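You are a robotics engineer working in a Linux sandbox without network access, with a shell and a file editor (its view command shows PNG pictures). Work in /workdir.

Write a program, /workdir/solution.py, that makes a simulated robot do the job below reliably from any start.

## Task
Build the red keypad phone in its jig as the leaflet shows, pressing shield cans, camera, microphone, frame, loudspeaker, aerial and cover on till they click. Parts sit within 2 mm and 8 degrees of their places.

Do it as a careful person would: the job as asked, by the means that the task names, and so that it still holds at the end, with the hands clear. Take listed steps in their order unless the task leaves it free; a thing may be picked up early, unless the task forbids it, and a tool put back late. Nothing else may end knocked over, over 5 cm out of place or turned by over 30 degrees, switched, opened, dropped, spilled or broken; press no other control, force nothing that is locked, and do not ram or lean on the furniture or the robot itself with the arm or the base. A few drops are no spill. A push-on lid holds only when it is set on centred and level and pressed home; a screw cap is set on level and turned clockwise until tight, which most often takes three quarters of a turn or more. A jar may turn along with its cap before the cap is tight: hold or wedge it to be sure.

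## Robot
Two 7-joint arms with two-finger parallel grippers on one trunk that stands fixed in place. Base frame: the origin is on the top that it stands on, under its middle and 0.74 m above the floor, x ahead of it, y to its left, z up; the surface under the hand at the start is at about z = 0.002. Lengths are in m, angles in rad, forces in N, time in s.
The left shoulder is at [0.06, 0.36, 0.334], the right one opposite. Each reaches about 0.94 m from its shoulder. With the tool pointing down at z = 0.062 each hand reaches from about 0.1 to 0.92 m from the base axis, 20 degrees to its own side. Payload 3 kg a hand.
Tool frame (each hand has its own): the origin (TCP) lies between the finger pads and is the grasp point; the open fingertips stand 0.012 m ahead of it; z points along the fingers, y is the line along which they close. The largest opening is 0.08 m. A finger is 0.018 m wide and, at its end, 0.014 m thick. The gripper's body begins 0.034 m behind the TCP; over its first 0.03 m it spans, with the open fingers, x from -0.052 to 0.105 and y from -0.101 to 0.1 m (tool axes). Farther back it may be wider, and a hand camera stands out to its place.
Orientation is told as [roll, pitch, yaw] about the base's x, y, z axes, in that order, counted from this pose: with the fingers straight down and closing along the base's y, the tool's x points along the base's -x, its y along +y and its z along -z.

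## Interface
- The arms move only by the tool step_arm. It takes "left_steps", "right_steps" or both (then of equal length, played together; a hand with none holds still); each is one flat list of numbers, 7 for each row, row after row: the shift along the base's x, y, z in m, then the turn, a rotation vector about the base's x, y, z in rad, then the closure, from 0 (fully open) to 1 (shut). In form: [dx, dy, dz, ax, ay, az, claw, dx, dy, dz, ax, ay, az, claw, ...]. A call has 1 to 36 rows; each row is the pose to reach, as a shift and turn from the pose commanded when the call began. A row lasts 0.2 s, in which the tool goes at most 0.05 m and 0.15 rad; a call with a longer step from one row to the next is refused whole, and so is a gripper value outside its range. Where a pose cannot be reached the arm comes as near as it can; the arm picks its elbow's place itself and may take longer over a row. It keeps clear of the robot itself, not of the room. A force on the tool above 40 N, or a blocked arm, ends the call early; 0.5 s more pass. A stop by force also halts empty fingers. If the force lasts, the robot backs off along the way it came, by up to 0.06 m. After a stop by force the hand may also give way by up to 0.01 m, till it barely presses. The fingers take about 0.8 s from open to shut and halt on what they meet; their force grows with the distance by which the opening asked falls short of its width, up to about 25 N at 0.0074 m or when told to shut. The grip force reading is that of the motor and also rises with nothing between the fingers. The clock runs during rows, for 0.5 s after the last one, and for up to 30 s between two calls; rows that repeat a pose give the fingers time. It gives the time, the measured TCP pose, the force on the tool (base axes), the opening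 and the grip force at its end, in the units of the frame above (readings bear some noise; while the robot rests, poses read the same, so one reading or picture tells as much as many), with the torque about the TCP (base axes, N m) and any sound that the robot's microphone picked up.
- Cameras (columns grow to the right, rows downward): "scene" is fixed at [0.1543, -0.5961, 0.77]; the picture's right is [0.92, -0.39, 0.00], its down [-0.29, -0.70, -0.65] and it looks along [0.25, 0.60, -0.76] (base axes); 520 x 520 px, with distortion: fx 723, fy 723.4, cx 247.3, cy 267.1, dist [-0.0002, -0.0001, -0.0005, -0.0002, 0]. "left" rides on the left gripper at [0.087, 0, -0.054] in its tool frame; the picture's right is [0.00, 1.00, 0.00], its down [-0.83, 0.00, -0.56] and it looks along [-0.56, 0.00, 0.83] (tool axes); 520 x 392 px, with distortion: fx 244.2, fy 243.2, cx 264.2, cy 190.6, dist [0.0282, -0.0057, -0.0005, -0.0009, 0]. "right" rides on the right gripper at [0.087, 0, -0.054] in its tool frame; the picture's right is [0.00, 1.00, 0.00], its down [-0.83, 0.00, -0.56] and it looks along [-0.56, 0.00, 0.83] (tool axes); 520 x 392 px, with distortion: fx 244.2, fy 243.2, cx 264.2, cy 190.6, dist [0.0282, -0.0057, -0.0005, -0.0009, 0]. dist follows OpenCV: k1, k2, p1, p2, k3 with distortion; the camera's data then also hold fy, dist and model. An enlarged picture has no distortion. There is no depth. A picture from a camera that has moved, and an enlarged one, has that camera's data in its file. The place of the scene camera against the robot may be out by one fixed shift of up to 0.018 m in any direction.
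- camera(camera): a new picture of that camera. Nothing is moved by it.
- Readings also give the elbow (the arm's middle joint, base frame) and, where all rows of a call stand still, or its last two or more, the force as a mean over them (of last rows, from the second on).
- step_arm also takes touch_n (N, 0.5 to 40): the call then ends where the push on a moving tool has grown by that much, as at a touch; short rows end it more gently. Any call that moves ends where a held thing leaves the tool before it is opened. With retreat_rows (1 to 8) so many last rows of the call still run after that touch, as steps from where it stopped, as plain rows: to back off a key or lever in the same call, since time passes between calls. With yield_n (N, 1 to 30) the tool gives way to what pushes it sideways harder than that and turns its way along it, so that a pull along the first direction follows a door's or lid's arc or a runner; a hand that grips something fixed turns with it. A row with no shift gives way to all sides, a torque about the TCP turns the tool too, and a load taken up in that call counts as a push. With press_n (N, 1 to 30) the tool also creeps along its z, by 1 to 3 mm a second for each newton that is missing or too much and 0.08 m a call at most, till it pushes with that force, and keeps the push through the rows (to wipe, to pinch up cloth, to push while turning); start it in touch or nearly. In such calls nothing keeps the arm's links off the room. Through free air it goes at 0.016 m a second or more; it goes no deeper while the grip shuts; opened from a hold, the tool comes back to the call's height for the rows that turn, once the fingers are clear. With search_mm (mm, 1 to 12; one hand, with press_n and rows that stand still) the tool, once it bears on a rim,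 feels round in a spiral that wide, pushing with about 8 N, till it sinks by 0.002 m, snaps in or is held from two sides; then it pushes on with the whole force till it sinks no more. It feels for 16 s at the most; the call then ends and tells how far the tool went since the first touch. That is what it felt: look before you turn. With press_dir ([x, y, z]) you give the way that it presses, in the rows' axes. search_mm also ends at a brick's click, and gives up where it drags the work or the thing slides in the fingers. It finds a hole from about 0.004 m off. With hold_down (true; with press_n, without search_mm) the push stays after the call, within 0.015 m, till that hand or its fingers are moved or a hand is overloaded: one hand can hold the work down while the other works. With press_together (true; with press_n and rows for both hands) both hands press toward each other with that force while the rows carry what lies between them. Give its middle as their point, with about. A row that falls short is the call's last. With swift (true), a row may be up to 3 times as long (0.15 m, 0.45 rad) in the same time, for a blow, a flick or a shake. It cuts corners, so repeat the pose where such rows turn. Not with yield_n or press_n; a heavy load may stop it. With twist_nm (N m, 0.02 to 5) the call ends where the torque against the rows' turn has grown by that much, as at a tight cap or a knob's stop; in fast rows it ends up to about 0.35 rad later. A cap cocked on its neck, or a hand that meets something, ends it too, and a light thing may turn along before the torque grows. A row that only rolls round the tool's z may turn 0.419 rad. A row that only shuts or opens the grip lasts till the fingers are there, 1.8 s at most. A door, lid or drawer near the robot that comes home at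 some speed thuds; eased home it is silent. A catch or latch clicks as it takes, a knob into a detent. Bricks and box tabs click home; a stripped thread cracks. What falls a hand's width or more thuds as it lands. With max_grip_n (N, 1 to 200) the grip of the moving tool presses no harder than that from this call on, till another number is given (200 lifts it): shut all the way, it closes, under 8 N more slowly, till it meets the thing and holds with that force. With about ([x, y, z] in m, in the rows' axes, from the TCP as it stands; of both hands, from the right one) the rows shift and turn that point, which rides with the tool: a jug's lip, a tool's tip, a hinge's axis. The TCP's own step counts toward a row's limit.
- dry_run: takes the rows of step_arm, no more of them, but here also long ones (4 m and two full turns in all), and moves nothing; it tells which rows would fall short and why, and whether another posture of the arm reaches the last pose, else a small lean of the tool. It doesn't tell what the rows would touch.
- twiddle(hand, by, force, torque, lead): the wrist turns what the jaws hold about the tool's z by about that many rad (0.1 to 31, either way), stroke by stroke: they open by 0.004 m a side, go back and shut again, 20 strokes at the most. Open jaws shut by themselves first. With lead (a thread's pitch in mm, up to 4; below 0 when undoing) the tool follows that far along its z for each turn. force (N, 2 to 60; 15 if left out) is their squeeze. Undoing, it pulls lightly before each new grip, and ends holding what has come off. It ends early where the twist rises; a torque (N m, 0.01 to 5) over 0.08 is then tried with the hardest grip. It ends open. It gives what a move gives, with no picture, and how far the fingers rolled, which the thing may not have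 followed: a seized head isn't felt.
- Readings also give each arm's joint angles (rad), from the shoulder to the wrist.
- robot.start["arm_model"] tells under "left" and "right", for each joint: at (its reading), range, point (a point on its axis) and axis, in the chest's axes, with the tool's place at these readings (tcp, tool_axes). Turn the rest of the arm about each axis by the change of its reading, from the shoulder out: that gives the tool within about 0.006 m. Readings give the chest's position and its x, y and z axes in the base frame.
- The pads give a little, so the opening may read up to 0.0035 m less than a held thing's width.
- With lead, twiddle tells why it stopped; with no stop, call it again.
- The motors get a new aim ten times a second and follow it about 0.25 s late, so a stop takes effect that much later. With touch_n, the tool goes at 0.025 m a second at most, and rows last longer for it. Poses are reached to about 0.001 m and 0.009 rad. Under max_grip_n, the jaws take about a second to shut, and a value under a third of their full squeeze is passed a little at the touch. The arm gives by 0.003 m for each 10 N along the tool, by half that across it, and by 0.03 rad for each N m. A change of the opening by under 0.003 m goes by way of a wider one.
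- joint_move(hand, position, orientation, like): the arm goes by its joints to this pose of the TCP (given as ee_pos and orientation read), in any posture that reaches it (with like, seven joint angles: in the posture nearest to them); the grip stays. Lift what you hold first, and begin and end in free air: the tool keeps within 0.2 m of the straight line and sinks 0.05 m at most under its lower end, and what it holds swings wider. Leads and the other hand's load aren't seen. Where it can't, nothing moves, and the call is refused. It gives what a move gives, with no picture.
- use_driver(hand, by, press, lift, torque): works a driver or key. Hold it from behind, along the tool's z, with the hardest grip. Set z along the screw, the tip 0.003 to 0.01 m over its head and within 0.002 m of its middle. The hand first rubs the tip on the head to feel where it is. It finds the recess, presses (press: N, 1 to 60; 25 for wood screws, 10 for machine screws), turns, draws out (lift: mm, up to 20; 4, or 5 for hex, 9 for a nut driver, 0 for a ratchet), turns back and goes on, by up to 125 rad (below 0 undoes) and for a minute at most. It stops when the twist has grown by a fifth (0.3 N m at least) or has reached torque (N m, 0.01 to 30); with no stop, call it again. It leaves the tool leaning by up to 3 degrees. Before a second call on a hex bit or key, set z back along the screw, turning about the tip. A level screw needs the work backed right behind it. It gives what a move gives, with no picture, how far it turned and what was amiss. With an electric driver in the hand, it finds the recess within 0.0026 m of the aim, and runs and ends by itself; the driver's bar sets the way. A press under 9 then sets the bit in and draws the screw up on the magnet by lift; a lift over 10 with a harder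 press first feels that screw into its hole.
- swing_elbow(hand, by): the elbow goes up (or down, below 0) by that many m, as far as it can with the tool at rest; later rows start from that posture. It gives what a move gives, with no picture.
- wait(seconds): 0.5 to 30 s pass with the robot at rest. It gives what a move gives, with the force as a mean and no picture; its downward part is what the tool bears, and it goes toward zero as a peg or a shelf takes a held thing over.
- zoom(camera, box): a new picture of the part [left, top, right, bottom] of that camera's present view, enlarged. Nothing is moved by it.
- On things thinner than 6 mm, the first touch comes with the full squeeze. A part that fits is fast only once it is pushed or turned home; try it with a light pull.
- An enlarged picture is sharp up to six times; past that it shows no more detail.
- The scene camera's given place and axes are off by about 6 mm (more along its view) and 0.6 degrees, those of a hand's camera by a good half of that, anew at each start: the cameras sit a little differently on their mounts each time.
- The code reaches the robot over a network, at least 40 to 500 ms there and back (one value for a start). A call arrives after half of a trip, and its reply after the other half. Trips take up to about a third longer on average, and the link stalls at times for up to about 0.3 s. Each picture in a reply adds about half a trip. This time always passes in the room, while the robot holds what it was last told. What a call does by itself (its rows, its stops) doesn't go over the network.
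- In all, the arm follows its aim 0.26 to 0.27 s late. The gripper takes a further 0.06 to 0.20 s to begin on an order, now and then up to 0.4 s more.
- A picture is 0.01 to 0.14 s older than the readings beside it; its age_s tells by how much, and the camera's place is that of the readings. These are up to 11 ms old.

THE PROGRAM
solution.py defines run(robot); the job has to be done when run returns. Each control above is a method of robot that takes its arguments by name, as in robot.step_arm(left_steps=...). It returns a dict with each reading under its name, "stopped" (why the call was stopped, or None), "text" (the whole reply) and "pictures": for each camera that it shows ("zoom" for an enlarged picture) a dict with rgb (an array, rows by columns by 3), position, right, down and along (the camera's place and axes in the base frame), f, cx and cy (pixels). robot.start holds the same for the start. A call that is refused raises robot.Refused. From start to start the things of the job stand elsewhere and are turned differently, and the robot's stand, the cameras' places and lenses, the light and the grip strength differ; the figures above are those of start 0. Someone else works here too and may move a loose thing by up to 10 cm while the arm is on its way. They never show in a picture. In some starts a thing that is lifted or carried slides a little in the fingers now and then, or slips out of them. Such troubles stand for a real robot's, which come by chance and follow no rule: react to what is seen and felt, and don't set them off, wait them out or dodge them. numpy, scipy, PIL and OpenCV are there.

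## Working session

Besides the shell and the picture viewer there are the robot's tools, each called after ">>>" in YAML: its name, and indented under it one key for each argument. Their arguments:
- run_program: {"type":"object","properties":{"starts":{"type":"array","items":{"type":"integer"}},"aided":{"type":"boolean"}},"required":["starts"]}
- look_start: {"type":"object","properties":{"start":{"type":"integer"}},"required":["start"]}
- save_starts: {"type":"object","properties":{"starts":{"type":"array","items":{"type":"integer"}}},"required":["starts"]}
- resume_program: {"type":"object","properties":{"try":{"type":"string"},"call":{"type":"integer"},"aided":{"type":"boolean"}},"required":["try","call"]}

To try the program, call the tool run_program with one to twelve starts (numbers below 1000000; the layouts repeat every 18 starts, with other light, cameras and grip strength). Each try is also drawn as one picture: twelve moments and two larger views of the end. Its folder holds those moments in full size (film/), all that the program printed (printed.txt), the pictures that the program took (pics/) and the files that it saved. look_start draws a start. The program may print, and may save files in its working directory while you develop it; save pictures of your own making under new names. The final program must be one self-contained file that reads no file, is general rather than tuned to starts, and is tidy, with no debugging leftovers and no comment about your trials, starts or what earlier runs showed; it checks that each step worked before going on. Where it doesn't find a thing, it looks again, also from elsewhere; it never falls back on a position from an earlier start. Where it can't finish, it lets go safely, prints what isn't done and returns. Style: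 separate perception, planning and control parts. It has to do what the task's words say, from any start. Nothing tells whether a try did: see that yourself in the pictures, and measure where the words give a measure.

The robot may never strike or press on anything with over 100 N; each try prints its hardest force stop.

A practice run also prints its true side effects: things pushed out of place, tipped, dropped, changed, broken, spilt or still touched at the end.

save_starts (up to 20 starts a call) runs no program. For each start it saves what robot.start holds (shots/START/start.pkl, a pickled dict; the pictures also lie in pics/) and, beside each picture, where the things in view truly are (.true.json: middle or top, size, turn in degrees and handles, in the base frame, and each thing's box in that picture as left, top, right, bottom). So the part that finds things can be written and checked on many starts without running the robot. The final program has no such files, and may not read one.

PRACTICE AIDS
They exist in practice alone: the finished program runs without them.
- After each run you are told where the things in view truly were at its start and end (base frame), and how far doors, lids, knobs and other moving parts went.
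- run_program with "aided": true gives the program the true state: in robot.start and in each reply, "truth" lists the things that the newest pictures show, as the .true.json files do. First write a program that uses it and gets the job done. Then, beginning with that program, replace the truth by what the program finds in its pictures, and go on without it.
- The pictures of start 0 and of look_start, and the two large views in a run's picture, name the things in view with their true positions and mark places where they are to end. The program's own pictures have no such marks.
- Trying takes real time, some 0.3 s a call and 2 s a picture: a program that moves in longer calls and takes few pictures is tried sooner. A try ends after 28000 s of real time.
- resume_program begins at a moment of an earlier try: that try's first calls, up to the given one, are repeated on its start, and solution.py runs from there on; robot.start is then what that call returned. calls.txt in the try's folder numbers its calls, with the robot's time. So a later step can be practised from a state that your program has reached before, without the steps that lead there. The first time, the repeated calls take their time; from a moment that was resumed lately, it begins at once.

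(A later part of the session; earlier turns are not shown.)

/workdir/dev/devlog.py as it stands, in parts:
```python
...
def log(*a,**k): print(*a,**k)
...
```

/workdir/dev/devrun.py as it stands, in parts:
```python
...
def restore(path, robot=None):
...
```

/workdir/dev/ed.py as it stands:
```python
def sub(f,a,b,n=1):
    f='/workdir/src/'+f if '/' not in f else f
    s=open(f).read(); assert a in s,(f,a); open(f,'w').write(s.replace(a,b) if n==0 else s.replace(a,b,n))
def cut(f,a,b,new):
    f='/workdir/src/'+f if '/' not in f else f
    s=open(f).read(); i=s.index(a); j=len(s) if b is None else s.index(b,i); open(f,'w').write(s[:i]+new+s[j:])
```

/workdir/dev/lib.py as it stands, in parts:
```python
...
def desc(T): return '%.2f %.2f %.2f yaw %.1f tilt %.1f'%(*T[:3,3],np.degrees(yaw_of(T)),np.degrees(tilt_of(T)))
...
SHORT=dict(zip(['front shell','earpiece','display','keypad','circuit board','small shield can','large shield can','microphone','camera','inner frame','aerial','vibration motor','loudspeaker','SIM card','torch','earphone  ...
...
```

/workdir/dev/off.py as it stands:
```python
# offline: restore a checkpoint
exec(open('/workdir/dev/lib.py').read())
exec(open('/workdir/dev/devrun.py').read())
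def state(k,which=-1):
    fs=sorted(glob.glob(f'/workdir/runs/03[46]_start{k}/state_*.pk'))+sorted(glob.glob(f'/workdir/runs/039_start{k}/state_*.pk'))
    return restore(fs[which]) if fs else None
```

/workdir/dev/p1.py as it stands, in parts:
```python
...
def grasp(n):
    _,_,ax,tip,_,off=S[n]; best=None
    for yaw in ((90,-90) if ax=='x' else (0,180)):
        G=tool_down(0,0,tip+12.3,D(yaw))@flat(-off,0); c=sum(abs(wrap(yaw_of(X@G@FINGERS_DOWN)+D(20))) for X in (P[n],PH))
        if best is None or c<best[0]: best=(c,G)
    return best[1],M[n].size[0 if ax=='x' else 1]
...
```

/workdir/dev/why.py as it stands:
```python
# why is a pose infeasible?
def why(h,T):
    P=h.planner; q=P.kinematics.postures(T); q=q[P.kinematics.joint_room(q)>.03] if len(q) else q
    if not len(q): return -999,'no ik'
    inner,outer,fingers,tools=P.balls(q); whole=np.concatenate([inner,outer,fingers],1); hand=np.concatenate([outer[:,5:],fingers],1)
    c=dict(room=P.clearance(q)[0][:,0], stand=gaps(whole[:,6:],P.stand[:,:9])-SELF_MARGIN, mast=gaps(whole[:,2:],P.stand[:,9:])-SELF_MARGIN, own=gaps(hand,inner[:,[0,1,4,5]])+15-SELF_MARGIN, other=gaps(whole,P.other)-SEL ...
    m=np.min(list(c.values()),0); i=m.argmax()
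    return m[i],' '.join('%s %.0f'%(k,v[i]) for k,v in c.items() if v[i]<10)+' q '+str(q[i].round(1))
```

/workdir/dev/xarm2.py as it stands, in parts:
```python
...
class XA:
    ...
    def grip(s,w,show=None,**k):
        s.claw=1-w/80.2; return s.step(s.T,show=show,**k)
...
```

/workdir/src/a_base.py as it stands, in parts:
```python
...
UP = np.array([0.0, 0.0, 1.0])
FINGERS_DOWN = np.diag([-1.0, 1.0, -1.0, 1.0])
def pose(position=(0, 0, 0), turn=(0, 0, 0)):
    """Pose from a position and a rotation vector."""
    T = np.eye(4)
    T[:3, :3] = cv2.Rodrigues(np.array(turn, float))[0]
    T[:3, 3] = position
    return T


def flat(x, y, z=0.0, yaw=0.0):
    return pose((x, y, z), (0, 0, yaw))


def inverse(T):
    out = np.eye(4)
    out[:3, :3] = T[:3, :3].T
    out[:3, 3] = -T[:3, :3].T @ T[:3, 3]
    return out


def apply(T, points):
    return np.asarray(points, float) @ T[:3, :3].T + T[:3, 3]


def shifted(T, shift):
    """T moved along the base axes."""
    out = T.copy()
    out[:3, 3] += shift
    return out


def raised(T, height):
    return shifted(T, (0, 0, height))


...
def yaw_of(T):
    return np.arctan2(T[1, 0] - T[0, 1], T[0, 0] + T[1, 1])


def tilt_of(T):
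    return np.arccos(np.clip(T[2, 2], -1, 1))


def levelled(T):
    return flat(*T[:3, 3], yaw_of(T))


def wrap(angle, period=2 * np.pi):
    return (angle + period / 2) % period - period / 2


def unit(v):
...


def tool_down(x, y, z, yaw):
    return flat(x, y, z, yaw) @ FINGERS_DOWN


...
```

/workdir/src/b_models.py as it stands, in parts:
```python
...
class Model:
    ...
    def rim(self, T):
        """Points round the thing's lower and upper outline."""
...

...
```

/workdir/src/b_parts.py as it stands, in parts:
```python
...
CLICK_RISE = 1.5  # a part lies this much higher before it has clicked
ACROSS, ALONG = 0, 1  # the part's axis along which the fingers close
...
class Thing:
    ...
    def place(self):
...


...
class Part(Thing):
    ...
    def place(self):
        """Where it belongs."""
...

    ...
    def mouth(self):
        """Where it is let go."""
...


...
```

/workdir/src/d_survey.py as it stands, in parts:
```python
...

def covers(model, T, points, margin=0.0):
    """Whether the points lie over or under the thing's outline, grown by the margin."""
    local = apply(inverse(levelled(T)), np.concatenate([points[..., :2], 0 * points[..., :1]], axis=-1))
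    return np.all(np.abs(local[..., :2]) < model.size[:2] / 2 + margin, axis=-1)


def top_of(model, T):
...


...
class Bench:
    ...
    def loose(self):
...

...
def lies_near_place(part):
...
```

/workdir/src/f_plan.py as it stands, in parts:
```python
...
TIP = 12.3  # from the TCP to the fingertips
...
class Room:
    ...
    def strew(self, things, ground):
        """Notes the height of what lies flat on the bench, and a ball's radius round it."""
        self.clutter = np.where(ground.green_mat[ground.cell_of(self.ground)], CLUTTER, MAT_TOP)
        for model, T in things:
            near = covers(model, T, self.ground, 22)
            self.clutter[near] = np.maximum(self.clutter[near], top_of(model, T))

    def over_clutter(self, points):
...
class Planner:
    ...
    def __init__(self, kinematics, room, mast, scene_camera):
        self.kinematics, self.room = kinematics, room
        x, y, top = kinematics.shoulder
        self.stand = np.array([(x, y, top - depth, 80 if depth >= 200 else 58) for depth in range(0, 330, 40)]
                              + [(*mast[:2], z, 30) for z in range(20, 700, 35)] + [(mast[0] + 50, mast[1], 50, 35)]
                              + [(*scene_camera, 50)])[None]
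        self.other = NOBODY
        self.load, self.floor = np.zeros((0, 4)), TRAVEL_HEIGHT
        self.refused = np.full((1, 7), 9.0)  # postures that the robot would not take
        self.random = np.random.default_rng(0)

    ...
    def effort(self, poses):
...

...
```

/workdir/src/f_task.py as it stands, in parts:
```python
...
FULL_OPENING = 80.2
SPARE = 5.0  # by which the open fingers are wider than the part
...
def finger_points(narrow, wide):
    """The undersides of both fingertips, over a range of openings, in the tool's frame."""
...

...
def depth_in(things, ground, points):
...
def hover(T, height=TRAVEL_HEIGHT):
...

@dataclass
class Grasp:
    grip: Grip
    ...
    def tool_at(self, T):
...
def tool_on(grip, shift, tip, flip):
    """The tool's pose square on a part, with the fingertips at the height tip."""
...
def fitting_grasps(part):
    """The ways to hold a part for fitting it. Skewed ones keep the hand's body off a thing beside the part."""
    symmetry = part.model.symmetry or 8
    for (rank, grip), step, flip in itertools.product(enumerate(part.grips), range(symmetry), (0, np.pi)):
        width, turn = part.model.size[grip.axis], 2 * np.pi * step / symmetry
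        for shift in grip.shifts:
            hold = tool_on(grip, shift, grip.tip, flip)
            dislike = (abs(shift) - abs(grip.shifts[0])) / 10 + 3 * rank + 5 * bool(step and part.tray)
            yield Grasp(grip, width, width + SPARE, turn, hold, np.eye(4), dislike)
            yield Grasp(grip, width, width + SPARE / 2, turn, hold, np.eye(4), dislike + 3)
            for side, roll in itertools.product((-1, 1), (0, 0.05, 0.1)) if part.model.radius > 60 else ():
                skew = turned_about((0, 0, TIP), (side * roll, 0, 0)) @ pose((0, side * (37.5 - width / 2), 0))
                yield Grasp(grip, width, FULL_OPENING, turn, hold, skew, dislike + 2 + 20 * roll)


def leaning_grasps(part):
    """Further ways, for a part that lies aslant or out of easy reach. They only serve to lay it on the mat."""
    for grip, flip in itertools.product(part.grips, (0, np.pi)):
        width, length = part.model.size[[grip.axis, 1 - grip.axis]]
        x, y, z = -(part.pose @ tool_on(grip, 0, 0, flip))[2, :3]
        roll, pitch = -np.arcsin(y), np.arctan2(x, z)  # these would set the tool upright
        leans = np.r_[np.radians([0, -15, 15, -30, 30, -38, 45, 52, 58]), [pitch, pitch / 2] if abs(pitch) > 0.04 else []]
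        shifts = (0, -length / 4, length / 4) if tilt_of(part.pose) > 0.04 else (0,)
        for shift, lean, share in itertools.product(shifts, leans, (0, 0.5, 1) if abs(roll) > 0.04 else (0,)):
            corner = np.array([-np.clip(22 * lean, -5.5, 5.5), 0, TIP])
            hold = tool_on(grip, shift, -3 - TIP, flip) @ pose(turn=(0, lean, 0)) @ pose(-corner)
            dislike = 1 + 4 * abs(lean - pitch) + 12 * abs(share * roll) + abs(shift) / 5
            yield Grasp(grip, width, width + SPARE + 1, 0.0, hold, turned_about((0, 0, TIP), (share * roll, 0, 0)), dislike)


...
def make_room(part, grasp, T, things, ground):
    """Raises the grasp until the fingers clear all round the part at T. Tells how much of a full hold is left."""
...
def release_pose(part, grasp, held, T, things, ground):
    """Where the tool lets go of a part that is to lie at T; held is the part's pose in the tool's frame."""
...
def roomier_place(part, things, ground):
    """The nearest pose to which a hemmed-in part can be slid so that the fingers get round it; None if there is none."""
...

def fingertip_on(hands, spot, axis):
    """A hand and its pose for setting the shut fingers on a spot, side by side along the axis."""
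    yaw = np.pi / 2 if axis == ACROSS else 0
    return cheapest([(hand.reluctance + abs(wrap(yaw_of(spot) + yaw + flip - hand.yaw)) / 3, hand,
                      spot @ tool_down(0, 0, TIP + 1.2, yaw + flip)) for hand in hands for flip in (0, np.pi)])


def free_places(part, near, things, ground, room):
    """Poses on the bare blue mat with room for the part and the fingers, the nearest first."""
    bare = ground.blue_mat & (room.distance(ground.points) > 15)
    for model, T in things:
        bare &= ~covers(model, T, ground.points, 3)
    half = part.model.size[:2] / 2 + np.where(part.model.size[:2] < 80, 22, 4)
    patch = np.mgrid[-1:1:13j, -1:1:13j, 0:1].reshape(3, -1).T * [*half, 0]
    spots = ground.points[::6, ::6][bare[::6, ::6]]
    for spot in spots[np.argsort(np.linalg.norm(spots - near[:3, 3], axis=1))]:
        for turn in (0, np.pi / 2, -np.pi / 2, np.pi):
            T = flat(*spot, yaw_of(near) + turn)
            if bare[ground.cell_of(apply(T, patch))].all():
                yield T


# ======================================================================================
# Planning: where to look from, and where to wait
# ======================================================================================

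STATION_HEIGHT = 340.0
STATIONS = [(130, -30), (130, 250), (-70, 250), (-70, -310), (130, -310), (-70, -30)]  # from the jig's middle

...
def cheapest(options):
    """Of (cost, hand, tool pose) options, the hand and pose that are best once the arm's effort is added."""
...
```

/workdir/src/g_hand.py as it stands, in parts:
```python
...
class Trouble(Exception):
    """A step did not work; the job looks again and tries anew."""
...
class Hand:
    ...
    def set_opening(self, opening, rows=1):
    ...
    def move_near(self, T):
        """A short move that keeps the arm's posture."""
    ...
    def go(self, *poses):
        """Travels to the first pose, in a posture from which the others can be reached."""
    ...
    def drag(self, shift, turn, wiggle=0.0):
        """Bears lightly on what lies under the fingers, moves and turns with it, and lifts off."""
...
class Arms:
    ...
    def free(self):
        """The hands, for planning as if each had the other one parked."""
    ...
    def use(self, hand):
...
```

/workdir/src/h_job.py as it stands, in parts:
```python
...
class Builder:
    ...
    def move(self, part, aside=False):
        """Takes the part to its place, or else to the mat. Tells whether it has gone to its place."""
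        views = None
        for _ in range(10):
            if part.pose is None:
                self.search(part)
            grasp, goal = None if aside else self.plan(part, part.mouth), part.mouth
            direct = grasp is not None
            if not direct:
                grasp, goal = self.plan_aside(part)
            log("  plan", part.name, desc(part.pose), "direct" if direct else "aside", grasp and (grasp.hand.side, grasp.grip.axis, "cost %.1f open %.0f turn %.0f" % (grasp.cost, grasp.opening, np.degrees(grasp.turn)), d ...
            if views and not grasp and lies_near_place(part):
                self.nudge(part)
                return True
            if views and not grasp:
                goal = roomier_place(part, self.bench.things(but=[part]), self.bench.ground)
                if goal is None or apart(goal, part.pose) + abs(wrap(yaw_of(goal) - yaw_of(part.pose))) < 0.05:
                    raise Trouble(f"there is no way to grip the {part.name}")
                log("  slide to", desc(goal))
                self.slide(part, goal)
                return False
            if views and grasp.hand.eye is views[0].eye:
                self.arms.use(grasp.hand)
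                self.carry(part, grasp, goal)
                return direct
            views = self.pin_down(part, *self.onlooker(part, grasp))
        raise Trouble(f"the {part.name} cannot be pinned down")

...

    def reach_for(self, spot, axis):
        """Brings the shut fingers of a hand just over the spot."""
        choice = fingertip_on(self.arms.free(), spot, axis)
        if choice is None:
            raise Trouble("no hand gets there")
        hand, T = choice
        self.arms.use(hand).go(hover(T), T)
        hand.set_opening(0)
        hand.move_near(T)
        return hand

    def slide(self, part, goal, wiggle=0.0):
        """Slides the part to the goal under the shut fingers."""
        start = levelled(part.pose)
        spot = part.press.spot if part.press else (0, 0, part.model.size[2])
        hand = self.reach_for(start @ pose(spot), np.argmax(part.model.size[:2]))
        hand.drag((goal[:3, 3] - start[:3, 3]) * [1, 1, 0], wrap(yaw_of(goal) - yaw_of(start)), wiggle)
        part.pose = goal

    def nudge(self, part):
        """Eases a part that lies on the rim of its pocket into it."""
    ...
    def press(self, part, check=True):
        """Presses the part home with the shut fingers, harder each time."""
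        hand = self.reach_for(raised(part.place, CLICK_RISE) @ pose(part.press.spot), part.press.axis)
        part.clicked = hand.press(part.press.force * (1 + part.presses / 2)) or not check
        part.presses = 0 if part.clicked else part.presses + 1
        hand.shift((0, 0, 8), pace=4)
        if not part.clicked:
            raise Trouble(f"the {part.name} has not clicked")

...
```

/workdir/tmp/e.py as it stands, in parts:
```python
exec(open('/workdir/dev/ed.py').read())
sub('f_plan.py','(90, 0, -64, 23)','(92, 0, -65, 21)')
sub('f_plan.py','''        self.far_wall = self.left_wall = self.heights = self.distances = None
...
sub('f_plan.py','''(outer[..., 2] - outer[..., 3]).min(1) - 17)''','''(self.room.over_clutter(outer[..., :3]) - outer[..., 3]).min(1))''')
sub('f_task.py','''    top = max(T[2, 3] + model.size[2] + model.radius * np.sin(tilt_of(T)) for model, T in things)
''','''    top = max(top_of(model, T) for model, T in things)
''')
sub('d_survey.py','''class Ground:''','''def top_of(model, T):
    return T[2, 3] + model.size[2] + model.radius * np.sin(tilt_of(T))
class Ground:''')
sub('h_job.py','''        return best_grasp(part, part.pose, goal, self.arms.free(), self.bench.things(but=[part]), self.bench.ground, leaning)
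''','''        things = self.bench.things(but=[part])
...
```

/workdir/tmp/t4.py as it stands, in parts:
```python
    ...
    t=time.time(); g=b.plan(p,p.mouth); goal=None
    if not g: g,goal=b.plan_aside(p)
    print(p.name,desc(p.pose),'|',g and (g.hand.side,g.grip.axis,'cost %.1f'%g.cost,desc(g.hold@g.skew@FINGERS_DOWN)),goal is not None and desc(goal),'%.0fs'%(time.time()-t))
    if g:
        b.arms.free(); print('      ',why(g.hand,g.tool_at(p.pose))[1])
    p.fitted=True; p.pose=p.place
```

```bash
cd /workdir && cat > tmp/t5.py <<'EOF'
exec(open('/workdir/dev/off.py').read()); exec(open('/workdir/dev/why.py').read())
b=restore(sys.argv[1])
for p in b.bench.loose():
    if SHORT[p.name] in sys.argv[2:]:
        things=b.bench.things(but=[p]); b.room.strew(things,b.bench.ground); out=[]
        for g in [*fitting_grasps(p),*leaning_grasps(p)]:
            sh=make_room(p,g,p.pose,things,b.bench.ground)
            for h in b.arms.free():
                T=g.tool_at(p.pose); m,w=why(h,T); m2,w2=why(h,hover(T))
                out.append((min(m,m2),h.side,'ax %d share %.2f cost %.1f'%(g.grip.axis,sh,g.cost),desc(g.hold@FINGERS_DOWN),'lean %.0f'%np.degrees(np.arcsin(T[2,0])),w,'| hover',w2, h.planner.effort([hover(T),T])))
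        print(p.name)
        for o in sorted(out,key=lambda o:-o[0])[:6]: print('  %.0f'%o[0],*o[1:])
    p.fitted=True; p.pose=p.place
EOF
python tmp/t5.py runs/040_start4/state_0250.pk keypad microphone aerial torch
```

```text
keypad
  -7 left ax 1 share 1.00 cost 4.1 -4.81 0.00 9.59 yaw 180.0 tilt 45.0 lean 45 room 1 stand -7 q [ 0.2 -1.  -2.1  2.9 -1.1  1.3  0.9] | hover stand 4 q [-0.  -1.2 -1.9  2.9 -1.1  1.5  0.9] inf
  -9 left ax 1 share 1.00 cost 4.6 -6.31 0.00 8.91 yaw 180.0 tilt 52.0 lean 52 room -9 stand 8 q [-0.  -1.5 -2.1  2.7 -1.3  1.8  1. ] | hover  q [ 0.1 -1.2 -2.   2.8 -1.   1.6  0.9] inf
  -16 left ax 1 share 1.00 cost 2.0 2.13 0.00 10.30 yaw 0.0 tilt 15.0 lean -15 stand -16 q [-1.   0.4 -0.6  2.9 -2.1 -0.2 -1.2] | hover stand -13 q [-0.6  0.4 -0.9  2.9 -2.3 -0.4 -0.9] inf
  -17 left ax 1 share 1.00 cost 5.0 -7.52 0.00 8.18 yaw 180.0 tilt 58.0 lean 58 room -17 q [-0.  -1.7 -2.1  2.7 -1.2  2.   1.1] | hover  q [-0.  -1.6 -2.   2.7 -1.1  1.9  1.1] inf
  -19 left ax 1 share 1.00 cost 3.7 -3.24 0.00 10.08 yaw 0.0 tilt 38.0 lean -38 room -19 stand 7 q [-0.1 -1.3 -2.   2.9 -1.4  1.6 -2.1] | hover room 9 stand 9 q [-0.2 -1.3 -1.9  2.9 -1.3  1.6 -2.1] inf
  -35 left ax 0 share 1.00 cost 5.0 0.00 7.52 8.18 yaw 90.0 tilt 58.0 lean 58 room -10 stand -35 q [ 1.2 -1.  -2.1  2.8 -1.3  1.7  0.5] | hover stand -27 q [ 1.  -1.1 -2.   2.9 -1.3  1.9  0.5] inf
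microphone
  -4 left ax 1 share 0.95 cost 4.7 4.81 0.00 9.59 yaw 0.0 tilt 45.0 lean 45 room -4 stand 0 q [ 2.3 -1.7 -2.   2.8 -1.5  2.1  0.8] | hover  q [ 2.3 -1.5 -1.9  2.8 -1.3  2.   0.8] inf
  -8 left ax 1 share 0.95 cost 2.5 -2.13 0.00 10.30 yaw 180.0 tilt 15.0 lean -15 stand -8 q [ 1.5  0.5 -0.8  2.9 -2.2 -0.2 -1.6] | hover stand -5 q [ 1.8  0.4 -1.1  2.9 -2.4 -0.3 -1.3] inf
  -8 right ax 1 share 0.95 cost 3.6 1.39 -0.00 10.40 yaw 180.0 tilt 30.0 lean -30 room -8 mast -0 other 1 q [ 1.1  0.8  0.4  1.9  1.4 -0.1 -1.9] | hover room 8 other 5 q [ 0.8  0.8  0.4  2.  -1.2 -0.1  0.5] inf
  -9 right ax 1 share 0.95 cost 4.7 4.81 0.00 9.59 yaw 0.0 tilt 45.0 lean 45 room -5 other -9 q [-2.6 -1.1 -2.3  1.8 -2.7  0.1 -1.5] | hover other 1 q [-2.6 -1.  -2.3  1.9 -2.8  0.1 -1.4] inf
  -10 left ax 0 share 0.82 cost 6.9 0.00 7.52 8.18 yaw 90.0 tilt 58.0 lean 58 room -10 stand -8 q [ 1.4 -1.5 -2.2  2.8 -1.2  1.6  1.3] | hover stand -3 q [ 1.7 -0.9 -2.1  2.9 -0.7  1.1  0.9] inf
  -11 left ax 0 share 0.89 cost 5.7 0.00 6.31 8.91 yaw 90.0 tilt 52.0 lean 52 room -1 stand -11 q [ 1.5 -1.4 -2.2  2.9 -1.2  1.5  1.3] | hover stand -4 q [ 1.5 -1.2 -2.1  2.9 -1.   1.3  1.2] inf
aerial
  26 left ax 1 share 1.00 cost 2.0 -2.13 0.00 10.30 yaw 180.0 tilt 15.0 lean -15  q [-1.7 -0.5  2.8  2.6 -2.8 -0.3 -0.5] | hover  q [ 1.7  0.4 -0.5  2.7 -2.8 -0.4 -0.5] 3.520080951996648
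  24 left ax 1 share 1.00 cost 1.0 0.00 0.00 9.30 yaw 180.0 tilt 0.0 lean -0  q [ 1.   0.3 -0.   2.8 -2.6 -0.  -0.8] | hover  q [ 1.6  0.1 -0.6  3.  -2.3 -0.1 -1.3] 4.166531753183371
  23 left ax 1 share 1.00 cost 0.0 0.00 0.00 13.90 yaw 180.0 tilt 0.0 lean -0  q [ 1.   0.3 -0.   2.9 -2.6 -0.  -0.8] | hover  q [ 1.6  0.1 -0.6  3.  -2.3 -0.1 -1.3] 4.1266923267698825
  23 left ax 1 share 1.00 cost 3.0 0.00 0.00 13.90 yaw 180.0 tilt 0.0 lean -0  q [ 1.   0.3 -0.   2.9 -2.6 -0.  -0.8] | hover  q [ 1.6  0.1 -0.6  3.  -2.3 -0.1 -1.3] 4.1266923267698825
  23 left ax 1 share 1.00 cost 5.0 0.00 0.00 13.90 yaw 0.0 tilt 0.0 lean -0  q [ 1.   0.3 -0.   2.9 -2.6 -0.  -0.8] | hover  q [ 1.6  0.1 -0.6  3.  -2.3 -0.1 -1.3] 4.1266923267698825
  23 left ax 1 share 1.00 cost 8.0 0.00 0.00 13.90 yaw 0.0 tilt 0.0 lean -0  q [ 1.   0.3 -0.   2.9 -2.6 -0.  -0.8] | hover  q [ 1.6  0.1 -0.6  3.  -2.3 -0.1 -1.3] 4.1266923267698825
torch
  -1 left ax 1 share 1.00 cost 4.6 6.31 0.00 8.91 yaw 0.0 tilt 52.0 lean 52 room -1 stand 1 q [ 2.6 -1.5 -2.1  2.8 -1.3  1.9  0.9] | hover  q [ 2.6 -1.4 -1.9  2.8 -1.2  1.9  0.9] inf
  -9 right ax 1 share 1.00 cost 4.6 6.31 0.00 8.91 yaw 0.0 tilt 52.0 lean 52 room -1 other -9 q [ 0.7  0.9  0.7  2.   2.8  0.3 -0.5] | hover room 8 mast 8 other 3 q [ 0.8  0.7  0.6  2.   2.7  0.3 -0.2] inf
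  -10 right ax 1 share 1.00 cost 5.0 7.52 0.00 8.18 yaw 0.0 tilt 58.0 lean 58 room -10 mast -4 other 4 q [ 1.   0.7  0.5  2.1  2.6  0.5 -0.1] | hover  q [-2.7 -0.9 -2.3  2.1  2.8  0.3 -0.6] inf
  -10 left ax 1 share 1.00 cost 5.0 7.52 0.00 8.18 yaw 0.0 tilt 58.0 lean 58 room -10 q [ 2.6 -1.6 -2.1  2.7 -1.2  2.   1. ] | hover  q [ 2.6 -1.7 -2.   2.7 -1.2  2.1  1. ] inf
  -12 right ax 1 share 1.00 cost 3.1 1.39 -0.00 10.40 yaw 180.0 tilt 30.0 lean -30 room -1 mast -12 other -12 q [ 1.4  0.8 -0.1  2.  -1.2 -0.3  0.8] | hover room 0 other -6 q [ 1.2  0.7  0.   2.  -1.7 -0.3  1.2] inf
  -12 right ax 1 share 1.00 cost 3.7 3.24 -0.00 10.08 yaw 180.0 tilt 38.0 lean -38 room -12 mast -11 other 0 q [ 1.2  0.7  0.3  1.9  2.5  0.1 -2.9] | hover room 9 other 6 q [-2.7 -1.1 -2.2  2.  -2.2  0.2  1.1] inf
```

```bash
cd /workdir && python - <<'EOF'
exec(open('dev/ed.py').read())
sub('f_plan.py','80 if depth >= 200 else 58','78 if depth >= 200 else 58')
sub('f_plan.py','''        """Notes the height of what lies flat on the bench, and a ball's radius round it."""
''','''        """Notes how low a small ball may come over what lies flat on the bench."""
''')
sub('f_plan.py','''            near = covers(model, T, self.ground, 22)
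            self.clutter[near] = np.maximum(self.clutter[near], top_of(model, T))
''','''            self.clutter = np.maximum(self.clutter, top_of(model, T) - beyond(model, T, self.ground) ** 2 / 44)
''')
sub('d_survey.py','''def covers(model, T, points, margin=0.0):
    """Whether the points lie over or under the thing's outline, grown by the margin."""
    local = apply(inverse(levelled(T)), np.concatenate([points[..., :2], 0 * points[..., :1]], axis=-1))
    return np.all(np.abs(local[..., :2]) < model.size[:2] / 2 + margin, axis=-1)
''','''def beyond(model, T, points):
    """How far the points lie outside the thing's outline, seen from above; negative inside."""
    local = (points[..., :2] - T[:2, 3]) @ levelled(T)[:2, :2]
    return np.max(np.abs(local) - model.size[:2] / 2, axis=-1).clip(-1e3)


def covers(model, T, points, margin=0.0):
    return beyond(model, T, points) < margin
''')
sub('d_survey.py','.clip(-1e3)','')
sub('f_plan.py','''            self.clutter = np.maximum(self.clutter, top_of(model, T) - beyond(model, T, self.ground) ** 2 / 44)
''','''            self.clutter = np.maximum(self.clutter, top_of(model, T) - beyond(model, T, self.ground).clip(0) ** 2 / 40)
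''')
sub('f_task.py','''@dataclass
class Grasp:''','''def leaned(T, lean, aside=0.0):
    """The tool's pose T, leaned so that a corner of a fingertip takes the place of their middle.

    A positive lean lifts the camera; a negative one draws the back of the hand away.
    """
    return T @ pose((0, 0, TIP), (0, lean, 0)) @ pose((np.clip(22 * lean, -5.5, 5.5), -aside, -TIP))


@dataclass
class Grasp:''')
sub('f_task.py','''                yield Grasp(grip, width, FULL_OPENING, turn, hold, skew, dislike + 2 + 20 * roll)
''','''                yield Grasp(grip, width, FULL_OPENING, turn, hold, skew, dislike + 2 + 20 * roll)
        hold = leaned(tool_on(grip, 0, grip.tip, flip), -0.3)
        yield Grasp(grip, width, width + SPARE, turn, hold, np.eye(4), 3 * rank + 5 * bool(step and part.tray) + 4)
''')
cut('f_task.py','''        shifts = (0, -length / 4''','''            dislike = 1 + 4''','''        shifts = (0, -length / 3, length / 3) if length > 15 or tilt_of(part.pose) > 0.04 else (0,)
        for shift, lean, share in itertools.product(shifts, leans, (0, 0.5, 1) if abs(roll) > 0.04 else (0,)):
            hold = leaned(tool_on(grip, shift, min(part.model.size[2] - 4.5, 1), flip), lean)
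''')
sub('f_task.py','np.radians([0, -15, 15, -30, 30, -38, 45, 52, 58])','np.radians([0, -15, 15, -26, 30, -34, 44, 48, 52])')
cut('f_task.py','def fingertip_on','def free_places','''def fingertip_on(hands, spot, axis):
    """A hand and its pose just over a spot, for setting the shut fingers on it side by side along the axis."""
    options = []
    for hand, flip, lean in itertools.product(hands, (0, np.pi), (0, -0.3)):
        yaw = flip + (np.pi / 2 if axis == ACROSS else 0)
        cost = hand.reluctance + abs(wrap(yaw_of(spot) + yaw - hand.yaw)) / 3 - 12 * lean
        options.append((cost, hand, leaned(spot @ tool_down(0, 0, TIP + 1.2, yaw), lean)))
    return cheapest(options)


def towing(part, hands, things, ground):
    """For a part that lies too near an arm's base to be gripped: a hand with its pose just over the part,
    for setting one of the open fingers on it, and the shift that draws it clear."""
    away = unit(min(((part.pose[:3, 3] - hand.planner.kinematics.shoulder) * [1, 1, 0] for hand in hands), key=np.linalg.norm))
    spot = apply(part.pose, (0, 0, part.model.size[2] + 2)) + away * part.model.size[:2].min() / 4
    options = []
    for hand, side, turn, lean in itertools.product(hands, (-1, 1), np.radians(range(-45, 46, 15)), (0, -0.3, -0.45, 0.77)):
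        T = tool_down(*spot + TIP * UP, np.arctan2(away[1], away[0]) + turn + np.pi * (lean <= 0))
        T = leaned(T, lean, side * (FULL_OPENING / 2 + 5))
        if depth_in(things, ground, apply(T, finger_points(FULL_OPENING, FULL_OPENING))) < -2.5:
            options.append((hand.reluctance + abs(lean), hand, T))
    foot = part.model.rim(raised(part.pose, 0.8))
    shifts = [length * apply(flat(0, 0, 0, turn), away) for length in (45, 25) for turn in (0, -0.5, 0.5, -1, 1)]
    return cheapest(options), next((shift for shift in shifts if all(
        depth_in(things, ground, foot + share * shift) < 0 for share in (0.3, 0.6, 1))), None)


''')
cut('h_job.py','''            if views and not grasp and lies_near''','''            if views and grasp.hand''','''            if views and not grasp:
                return self.shove(part)
''')
cut('h_job.py','''    def reach_for''','''    def slide''','''    def reach_for(self, choice, opening=0.0):
        """Brings the chosen hand to its pose."""
        if choice is None:
            raise Trouble("no hand gets there")
        hand, T = choice
        self.arms.use(hand).go(hover(T), T)
        hand.set_opening(opening)
        hand.move_near(T)
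        return hand

    def shove(self, part):
        """Shifts a part that cannot be gripped where it lies. Tells whether it has gone to its place."""
        if lies_near_place(part):
            self.nudge(part)
            return True
        things = self.bench.things(but=[part])
        goal = roomier_place(part, things, self.bench.ground)
        if goal is not None and not np.allclose(goal, levelled(part.pose), atol=0.05):
            log("  slide to", desc(goal))
            self.slide(part, goal)
            return False
        choice, shift = towing(part, self.arms.free(), things, self.bench.ground)
        log("  tow", choice and (choice[0].side, desc(choice[1] @ FINGERS_DOWN)), shift)
        if shift is None:
            raise Trouble(f"there is no way to grip the {part.name}")
        self.reach_for(choice, FULL_OPENING).drag(shift, 0.0)
        part.pose = shifted(part.pose, shift)
        return False

''')
sub('h_job.py','hand = self.reach_for(start @ pose(spot), np.argmax(part.model.size[:2]))','hand = self.reach_for(fingertip_on(self.arms.free(), start @ pose(spot), np.argmax(part.model.size[:2])))')
sub('h_job.py','''        hand = self.reach_for(raised(part.place, CLICK_RISE) @ pose(part.press.spot), part.press.axis)
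''','''        spot = raised(part.place, CLICK_RISE) @ pose(part.press.spot)
        hand = self.reach_for(fingertip_on(self.arms.free(), spot, part.press.axis))
''')
EOF
cat >> tmp/t4.py <<'EOF'
EOF
python - <<'EOF'
s=open('/workdir/tmp/t4.py').read()
s=s.replace("    p.fitted=True;","""    if not g:
        c,sh=towing(p,b.arms.free(),b.bench.things(but=[p]),b.bench.ground); print('      tow',c and (c[0].side,desc(c[1]@FINGERS_DOWN),why(*c)[1]),sh)
    if p.press:
        c=fingertip_on(b.arms.free(),raised(p.place,1.5)@pose(p.press.spot),p.press.axis); print('      press',c and (c[0].side,desc(c[1]@FINGERS_DOWN),why(*c)[1]))
    p.fitted=True;""")
open('/workdir/tmp/t4.py','w').write(s)
EOF
python tmp/t4.py runs/040_start4/state_0250.pk; python tmp/t4.py runs/041_start7/state_0422.pk
```

```text
keypad 106.52 477.46 13.10 yaw -98.5 tilt 0.0 | ('left', 1, 'cost 16.9', '-17.02 0.00 13.67 yaw 0.0 tilt 26.0') 240.00 470.00 2.00 yaw -90.1 tilt 0.0 3s
       room 6 q [ 1.2 -0.7 -2.4  2.7  2.4 -0.5  1. ]
circuit board 138.20 635.95 13.10 yaw -99.3 tilt 0.0 | ('left', 0, 'cost 5.4', '0.00 0.00 11.80 yaw -90.0 tilt 0.0') False 1s
        q [ 1.1 -0.6 -2.2  2.7  1.7 -0.4  0.1]
small shield can 216.41 179.21 11.30 yaw -75.4 tilt 0.0 | ('left', 1, 'cost 4.9', '0.00 0.00 12.70 yaw 180.0 tilt 0.0') False 0s
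        q [-1.5 -0.3  2.8  2.9  1.8  0.1  1.3]
      press ('left', '294.18 356.74 35.50 yaw -90.1 tilt 0.0', ' q [ 0.2  0.3 -0.4  2.8 -2.2 -0.1  0.4]')
large shield can 143.60 89.66 2.00 yaw -41.0 tilt 0.0 | None False 0s
      tow None [ 13.28 -43.     0.  ]
      press ('left', '294.21 379.24 35.50 yaw -90.1 tilt 0.0', ' q [ 0.1  0.3 -0.4  2.8 -2.2 -0.1  0.3]')
microphone 147.56 261.53 13.10 yaw -76.3 tilt 0.0 | None False 4s
      tow ('left', '193.82 264.76 30.06 yaw -78.4 tilt 44.1', ' q [ 2.4 -1.2 -1.9  2.8 -1.4  1.7  0.6]') [ 29.87 -33.66   0.  ]
      press ('left', '210.56 356.35 36.48 yaw 179.9 tilt 17.2', ' q [ 0.5  0.5 -0.7  2.8 -2.4 -0.4 -0.9]')
camera 227.26 137.58 13.10 yaw -75.5 tilt 0.0 | ('left', 0, 'cost 4.0', '0.00 0.00 13.30 yaw -90.0 tilt 0.0') False 0s
        q [ 2.6 -0.6 -2.1  2.9 -1.6  0.5 -0.8]
      press ('left', '315.20 370.22 38.80 yaw -0.1 tilt 0.0', ' q [ 0.3  0.3 -0.6  2.7 -2.1 -0.2  1.9]')
inner frame 379.59 408.98 2.00 yaw 6.8 tilt 0.0 | ('left', 0, 'cost 6.8', '0.00 30.00 14.80 yaw -90.0 tilt 0.0') False 0s
        q [-2.5 -0.4  2.5  2.7  1.4  0.2 -2.7]
      press ('left', '264.20 370.28 36.90 yaw 179.9 tilt 0.0', ' q [-2.3 -0.2  2.7  3.   1.9  0.1  1.7]')
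aerial 116.54 188.02 13.10 yaw -75.4 tilt 0.0 | ('left', 1, 'cost 6.2', '0.00 0.00 13.90 yaw 180.0 tilt 0.0') 240.00 455.00 2.00 yaw -0.1 tilt 0.0 3s
        q [ 1.   0.3 -0.   2.9 -2.6 -0.  -0.8]
      press ('left', '208.88 370.35 42.08 yaw 179.9 tilt 17.2', ' q [ 0.6  0.5 -0.8  2.8 -2.4 -0.4 -0.9]')
vibration motor 171.24 169.34 13.10 yaw -75.4 tilt 0.0 | ('left', 1, 'cost 6.3', '0.00 0.00 12.70 yaw 180.0 tilt 0.0') False 0s
        q [ 1.2  0.3  0.2  2.8  2.3 -0.1  0.9]
loudspeaker 158.74 217.77 13.10 yaw -75.4 tilt 0.0 | ('left', 1, 'cost 7.4', '0.00 0.00 13.90 yaw 180.0 tilt 0.0') False 1s
        q [ 0.7  0.3  0.   2.9 -2.6  0.  -1.2]
      press ('left', '291.21 378.25 42.20 yaw -90.1 tilt 0.0', ' q [ 0.2  0.3 -0.6  2.8 -2.2 -0.2  0.3]')
SIM card 132.82 126.21 13.10 yaw -75.1 tilt 0.0 | ('left', 0, 'cost 12.8', '0.00 0.00 9.30 yaw -90.0 tilt 0.0') False 1s
        q [ 1.   0.3 -0.1  2.8 -1.9 -0.  -0.1]
torch 101.04 248.18 13.10 yaw -74.7 tilt 0.0 | ('left', 1, 'cost 14.3', '6.31 0.00 12.91 yaw 0.0 tilt 52.0') 315.00 290.00 2.00 yaw -90.1 tilt 0.0 3s
       room 3 stand 3 q [ 2.5 -1.7 -2.1  2.7 -1.3  2.1  1. ]
earphone jack 182.35 126.94 13.10 yaw -75.0 tilt 0.0 | ('left', 0, 'cost 3.6', '0.00 0.00 14.80 yaw 90.0 tilt 0.0') False 0s
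        q [-2.3 -0.4 -2.7  2.7  2.1 -0.2 -0.6]
battery 443.11 83.97 2.00 yaw -71.9 tilt 0.0 | ('left', 0, 'cost 5.5', '0.00 0.00 15.60 yaw -90.0 tilt 0.0') False 0s
       room 6 q [ 2.8 -0.7 -2.3  2.3 -1.1  0.6 -1.4]
back cover 398.41 229.94 2.00 yaw -8.2 tilt 0.0 | ('left', 0, 'cost 6.2', '-10.50 0.00 16.30 yaw -90.0 tilt 0.0') False 2s
       room 2 q [-2.2 -0.4  2.8  2.7  1.1  0.2 -2.1]
      press ('left', '265.20 370.28 45.20 yaw -90.1 tilt 0.0', 'stand 8 q [ 0.1  0.2 -0.4  2.9 -2.3 -0.1  0.4]')
large shield can 142.77 276.13 -0.00 yaw -143.9 tilt 0.0 | None False 3s
      tow ('left', '138.84 227.88 17.26 yaw -15.3 tilt 44.1', 'room 8 q [ 1.8 -1.5 -2.1  2.8 -1.4  1.6  1.3]') [ 31.67 -31.97   0.  ]
      press ('left', '344.29 429.42 35.50 yaw 89.9 tilt 0.0', ' q [-2.6 -0.6  2.2  2.7 -1.8 -0.5 -3.2]')
microphone 318.51 320.77 13.10 yaw -99.6 tilt 0.0 | ('left', 0, 'cost 6.6', '0.00 5.00 12.30 yaw -90.0 tilt 0.0') False 1s
        q [-2.4 -0.5  2.3  2.8 -1.6 -0.4 -1.7]
      press ('left', '262.25 406.56 35.40 yaw 179.9 tilt 0.0', ' q [-2.2 -0.3  2.4  3.   1.8  0.2  1.6]')
camera 340.22 174.30 13.10 yaw -99.7 tilt 0.0 | ('left', 0, 'cost 3.3', '0.00 0.00 13.30 yaw -90.0 tilt 0.0') False 0s
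        q [-2.  -0.6  2.4  2.5 -2.1 -0.4 -0.7]
      press ('left', '365.27 420.39 38.80 yaw 179.9 tilt 0.0', ' q [-2.6 -0.6  2.2  2.6 -1.9 -0.5 -1.5]')
inner frame 381.59 561.42 2.00 yaw 14.9 tilt 0.0 | ('left', 0, 'cost 1.9', '0.00 0.00 14.80 yaw -90.0 tilt 0.0') False 0s
        q [-2.  -1.7  1.9  2.6  1.9  1.5 -2.8]
      press ('left', '314.27 420.47 36.90 yaw 179.9 tilt 0.0', ' q [-1.6 -0.7  1.9  2.9  1.7  0.7  1.8]')
aerial 260.62 266.21 13.10 yaw -100.0 tilt 0.0 | ('left', 0, 'cost 6.9', '0.00 0.00 13.90 yaw -90.0 tilt 0.0') False 0s
        q [-1.6 -0.3  2.5  2.9  1.8  0.2  2. ]
      press ('left', '260.57 420.56 41.00 yaw 179.9 tilt 0.0', ' q [-2.5 -0.2  2.7  3.   1.8  0.1  1.5]')
vibration motor 301.86 226.69 13.10 yaw -99.8 tilt 0.0 | ('left', 1, 'cost 4.9', '0.00 0.00 12.70 yaw 180.0 tilt 0.0') False 0s
        q [-0.6 -1.7  2.   2.9  2.   1.6  1. ]
loudspeaker 310.86 276.12 13.10 yaw -99.8 tilt 0.0 | ('left', 1, 'cost 3.7', '0.00 0.00 13.90 yaw 180.0 tilt 0.0') False 0s
        q [-2.4 -0.4  2.4  2.8 -1.8 -0.3 -3. ]
      press ('left', '341.29 428.43 42.20 yaw 89.9 tilt 0.0', ' q [-2.6 -0.6  2.1  2.7 -1.8 -0.5 -3.2]')
SIM card 249.54 203.22 13.10 yaw -99.9 tilt 0.0 | ('left', 1, 'cost 7.5', '0.00 0.00 11.10 yaw 180.0 tilt 0.0') False 0s
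        q [-0.3 -1.6  2.1  3.   2.1  1.5  1.3]
torch 271.23 327.07 13.10 yaw -99.5 tilt 0.0 | ('left', 0, 'cost 3.7', '0.00 0.00 15.10 yaw -90.0 tilt 0.0') False 0s
        q [-1.4 -0.5  2.1  3.   1.8  0.4  1.9]
earphone jack 295.86 183.11 13.10 yaw -99.9 tilt 0.0 | ('left', 0, 'cost 3.7', '0.00 0.00 14.80 yaw -90.0 tilt 0.0') False 0s
        q [-1.7 -0.6  2.1  2.7 -1.7 -0.5 -1. ]
battery 438.39 216.86 2.00 yaw 11.7 tilt 0.0 | ('left', 0, 'cost 2.9', '0.00 0.00 15.60 yaw -90.0 tilt 0.0') False 0s
       room 9 q [ 1.9 -1.4 -1.9  2.5 -1.7  1.2 -0.1]
back cover 453.33 360.56 2.00 yaw -0.3 tilt 0.0 | ('left', 0, 'cost 5.8', '-10.50 0.00 16.30 yaw -90.0 tilt 0.0') False 1s
       room 2 q [-2.6 -0.7  2.4  2.3 -2.1 -0.5  0.6]
      press ('left', '315.50 420.02 45.20 yaw 89.9 tilt 0.0', ' q [-2.5 -0.5  2.1  2.8 -1.8 -0.5 -3.4]')
```

```bash
cd /workdir && python tmp/t5.py runs/040_start4/state_0250.pk microphone | cut -c1-250
```

```text
microphone
  5 left ax 1 share 0.95 cost 3.3 0.45 -0.00 11.27 yaw 180.0 tilt 26.0 lean -26 room 5 stand 8 q [-2.6 -0.6 -2.5  2.8  2.2 -0.5  0.8] | hover  q [ 1.6  0.5 -0.6  2.7 -2.8 -0.5 -0.7] 8.279108330558557
  1 left ax 1 share 0.90 cost 5.0 4.59 0.00 10.47 yaw 0.0 tilt 44.0 lean 44 room 4 stand 1 q [ 2.4 -1.3 -2.   2.8 -1.4  1.7  0.7] | hover  q [ 2.3 -1.5 -1.9  2.9 -1.3  2.   0.8] 10.628605648777233
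  -1 left ax 1 share 0.87 cost 5.6 5.46 0.00 10.12 yaw 0.0 tilt 48.0 lean 48 room -1 stand 8 mast 9 q [-0.8 -0.6  2.2  2.9  0.6  0.9 -0.6] | hover  q [ 2.3 -1.6 -1.9  2.8 -1.3  2.1  0.8] inf
  -2 right ax 1 share 0.87 cost 5.6 5.46 0.00 10.12 yaw 0.0 tilt 48.0 lean 48 room -1 other -2 q [-2.3 -0.9 -2.6  1.9  2.6  0.2 -0.2] | hover other 9 q [-2.7 -1.1 -2.3  1.9 -2.8  0.1 -1.4] inf
  -2 right ax 1 share 0.95 cost 3.3 0.45 -0.00 11.27 yaw 180.0 tilt 26.0 lean -26 room 5 other -2 q [-2.6 -1.  -2.4  1.9 -1.5  0.2  0.6] | hover other 2 q [-2.6 -0.9 -2.4  2.  -1.4  0.3  0.5] inf
  -3 left ax 0 share 0.73 cost 11.7 -0.00 -1.62 13.38 yaw -90.0 tilt 17.2 lean -17 stand -3 q [ 1.6  0.5 -0.8  2.9 -2.3 -0.3 -1.4] | hover stand -0 q [ 1.9  0.5 -1.   2.9 -2.4 -0.4 -1.3] inf
```

```bash
cd /workdir && cat > tmp/t6.py <<'EOF'
exec(open('/workdir/dev/off.py').read()); exec(open('/workdir/dev/why.py').read())
b=restore(sys.argv[1])
for p in b.bench.loose():
    if SHORT[p.name] in sys.argv[2:]:
        things=b.bench.things(but=[p]); b.room.strew(things,b.bench.ground); out=[]
        start=flat(315,290,2,-np.pi/2)
        for g in fitting_grasps(p):
            if g.turn: continue
            sh=make_room(p,g,start,things,b.bench.ground)
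            for h in b.arms.free()[:1]:
                T=release_pose(p,g,inverse(g.hold),p.mouth,things,b.bench.ground); m,w=why(h,T); m2,w2=why(h,hover(T))
                out.append((min(m,m2),h.side,'ax %d share %.2f cost %.1f'%(g.grip.axis,sh,g.cost),desc(T@FINGERS_DOWN),'up %.1f'%((T@inverse(g.hold))[2,3]-p.mouth[2,3]),w,'| hover',w2, h.planner.effort([hover(T),T])))
        print(p.name)
        for o in sorted(out,key=lambda o:-o[0])[:6]: print('  %.0f'%o[0],*o[1:])
    p.fitted=True; p.pose=p.place
EOF
python tmp/t6.py runs/040_start4/state_0250.pk microphone aerial| cut -c1-250
```

```text
microphone
  15 left ax 0 share 0.54 cost 8.7 210.56 356.35 33.74 yaw 179.9 tilt 17.2 up 1.1  q [ 0.5  0.5 -0.7  2.8 -2.4 -0.4 -0.9] | hover  q [ 0.7  0.4 -0.8  2.8 -2.5 -0.5 -0.8] 5.203907093709466
  1 left ax 0 share 0.61 cost 4.0 217.18 356.34 32.60 yaw 179.9 tilt 0.0 up 1.1 stand 1 q [-0.2  0.2  0.   2.9 -2.7  0.  -0.7] | hover stand 3 q [ 0.1  0.1 -0.5  3.  -2.4 -0.1 -1.1] 13.313684169634183
  1 left ax 0 share 0.61 cost 7.0 217.18 356.34 32.60 yaw 179.9 tilt 0.0 up 1.1 stand 1 q [-0.2  0.2  0.   2.9 -2.7  0.  -0.7] | hover stand 3 q [ 0.1  0.1 -0.5  3.  -2.4 -0.1 -1.1] 13.313684169634183
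  -9 left ax 0 share 0.61 cost 4.0 207.18 356.35 32.60 yaw 179.9 tilt 0.0 up 1.1 stand -9 q [-0.3  0.2  0.   2.9 -2.7  0.  -0.6] | hover stand -7 q [ 0.1  0.1 -0.4  3.  -2.5 -0.1 -0.9] inf
  -9 left ax 0 share 0.61 cost 7.0 207.18 356.35 32.60 yaw 179.9 tilt 0.0 up 1.1 stand -9 q [-0.3  0.2  0.   2.9 -2.7  0.  -0.6] | hover stand -7 q [ 0.1  0.1 -0.4  3.  -2.5 -0.1 -0.9] inf
  -44 left ax 1 share 0.54 cost 11.7 212.18 357.97 33.44 yaw 89.9 tilt 17.2 up 0.8 stand -44 q [ 1.2  0.4 -1.1  3.  -2.1 -0.  -2.5] | hover stand -44 q [ 1.6  0.5 -1.4  3.  -2.2 -0.2 -2.4] inf
aerial
  14 left ax 0 share 0.00 cost 19.5 208.88 370.35 45.89 yaw 179.9 tilt 17.2 up 0.0  q [ 0.6  0.5 -0.9  2.8 -2.4 -0.4 -1. ] | hover  q [ 0.6  0.5 -0.9  2.8 -2.5 -0.4 -0.9] 5.2935374111393205
  -4 left ax 0 share 0.00 cost 15.4 210.50 370.35 44.75 yaw 179.9 tilt 0.0 up 0.0 stand -4 q [-0.3  0.2 -0.1  3.  -2.6 -0.  -0.9] | hover stand -4 q [-0.   0.1 -0.4  3.  -2.5 -0.1 -1. ] inf
  -4 left ax 0 share 0.00 cost 18.4 210.50 370.35 44.75 yaw 179.9 tilt 0.0 up 0.0 stand -4 q [-0.3  0.2 -0.1  3.  -2.6 -0.  -0.9] | hover stand -4 q [-0.   0.1 -0.4  3.  -2.5 -0.1 -1. ] inf
  -46 left ax 1 share 0.55 cost 8.5 210.50 368.73 38.44 yaw -90.1 tilt 17.2 up 0.8 stand -46 q [ 2.  -0.4 -2.8  2.9 -2.5 -0.1  0.1] | hover stand -45 q [ 1.9 -0.3 -2.7  2.9 -2.7 -0.2  0.4] inf
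  -46 left ax 1 share 1.00 cost 0.0 210.50 370.35 37.30 yaw -90.1 tilt 0.0 up 0.7 stand -46 q [-0.3  0.2 -0.   2.9 -2.7 -0.   0.8] | hover stand -46 q [-0.   0.1 -0.4  3.  -2.5 -0.1  0.5] inf
  -46 left ax 1 share 1.00 cost 3.0 210.50 370.35 37.30 yaw -90.1 tilt 0.0 up 0.7 stand -46 q [-0.3  0.2 -0.   2.9 -2.7 -0.   0.8] | hover stand -46 q [-0.   0.1 -0.4  3.  -2.5 -0.1  0.5] inf
```

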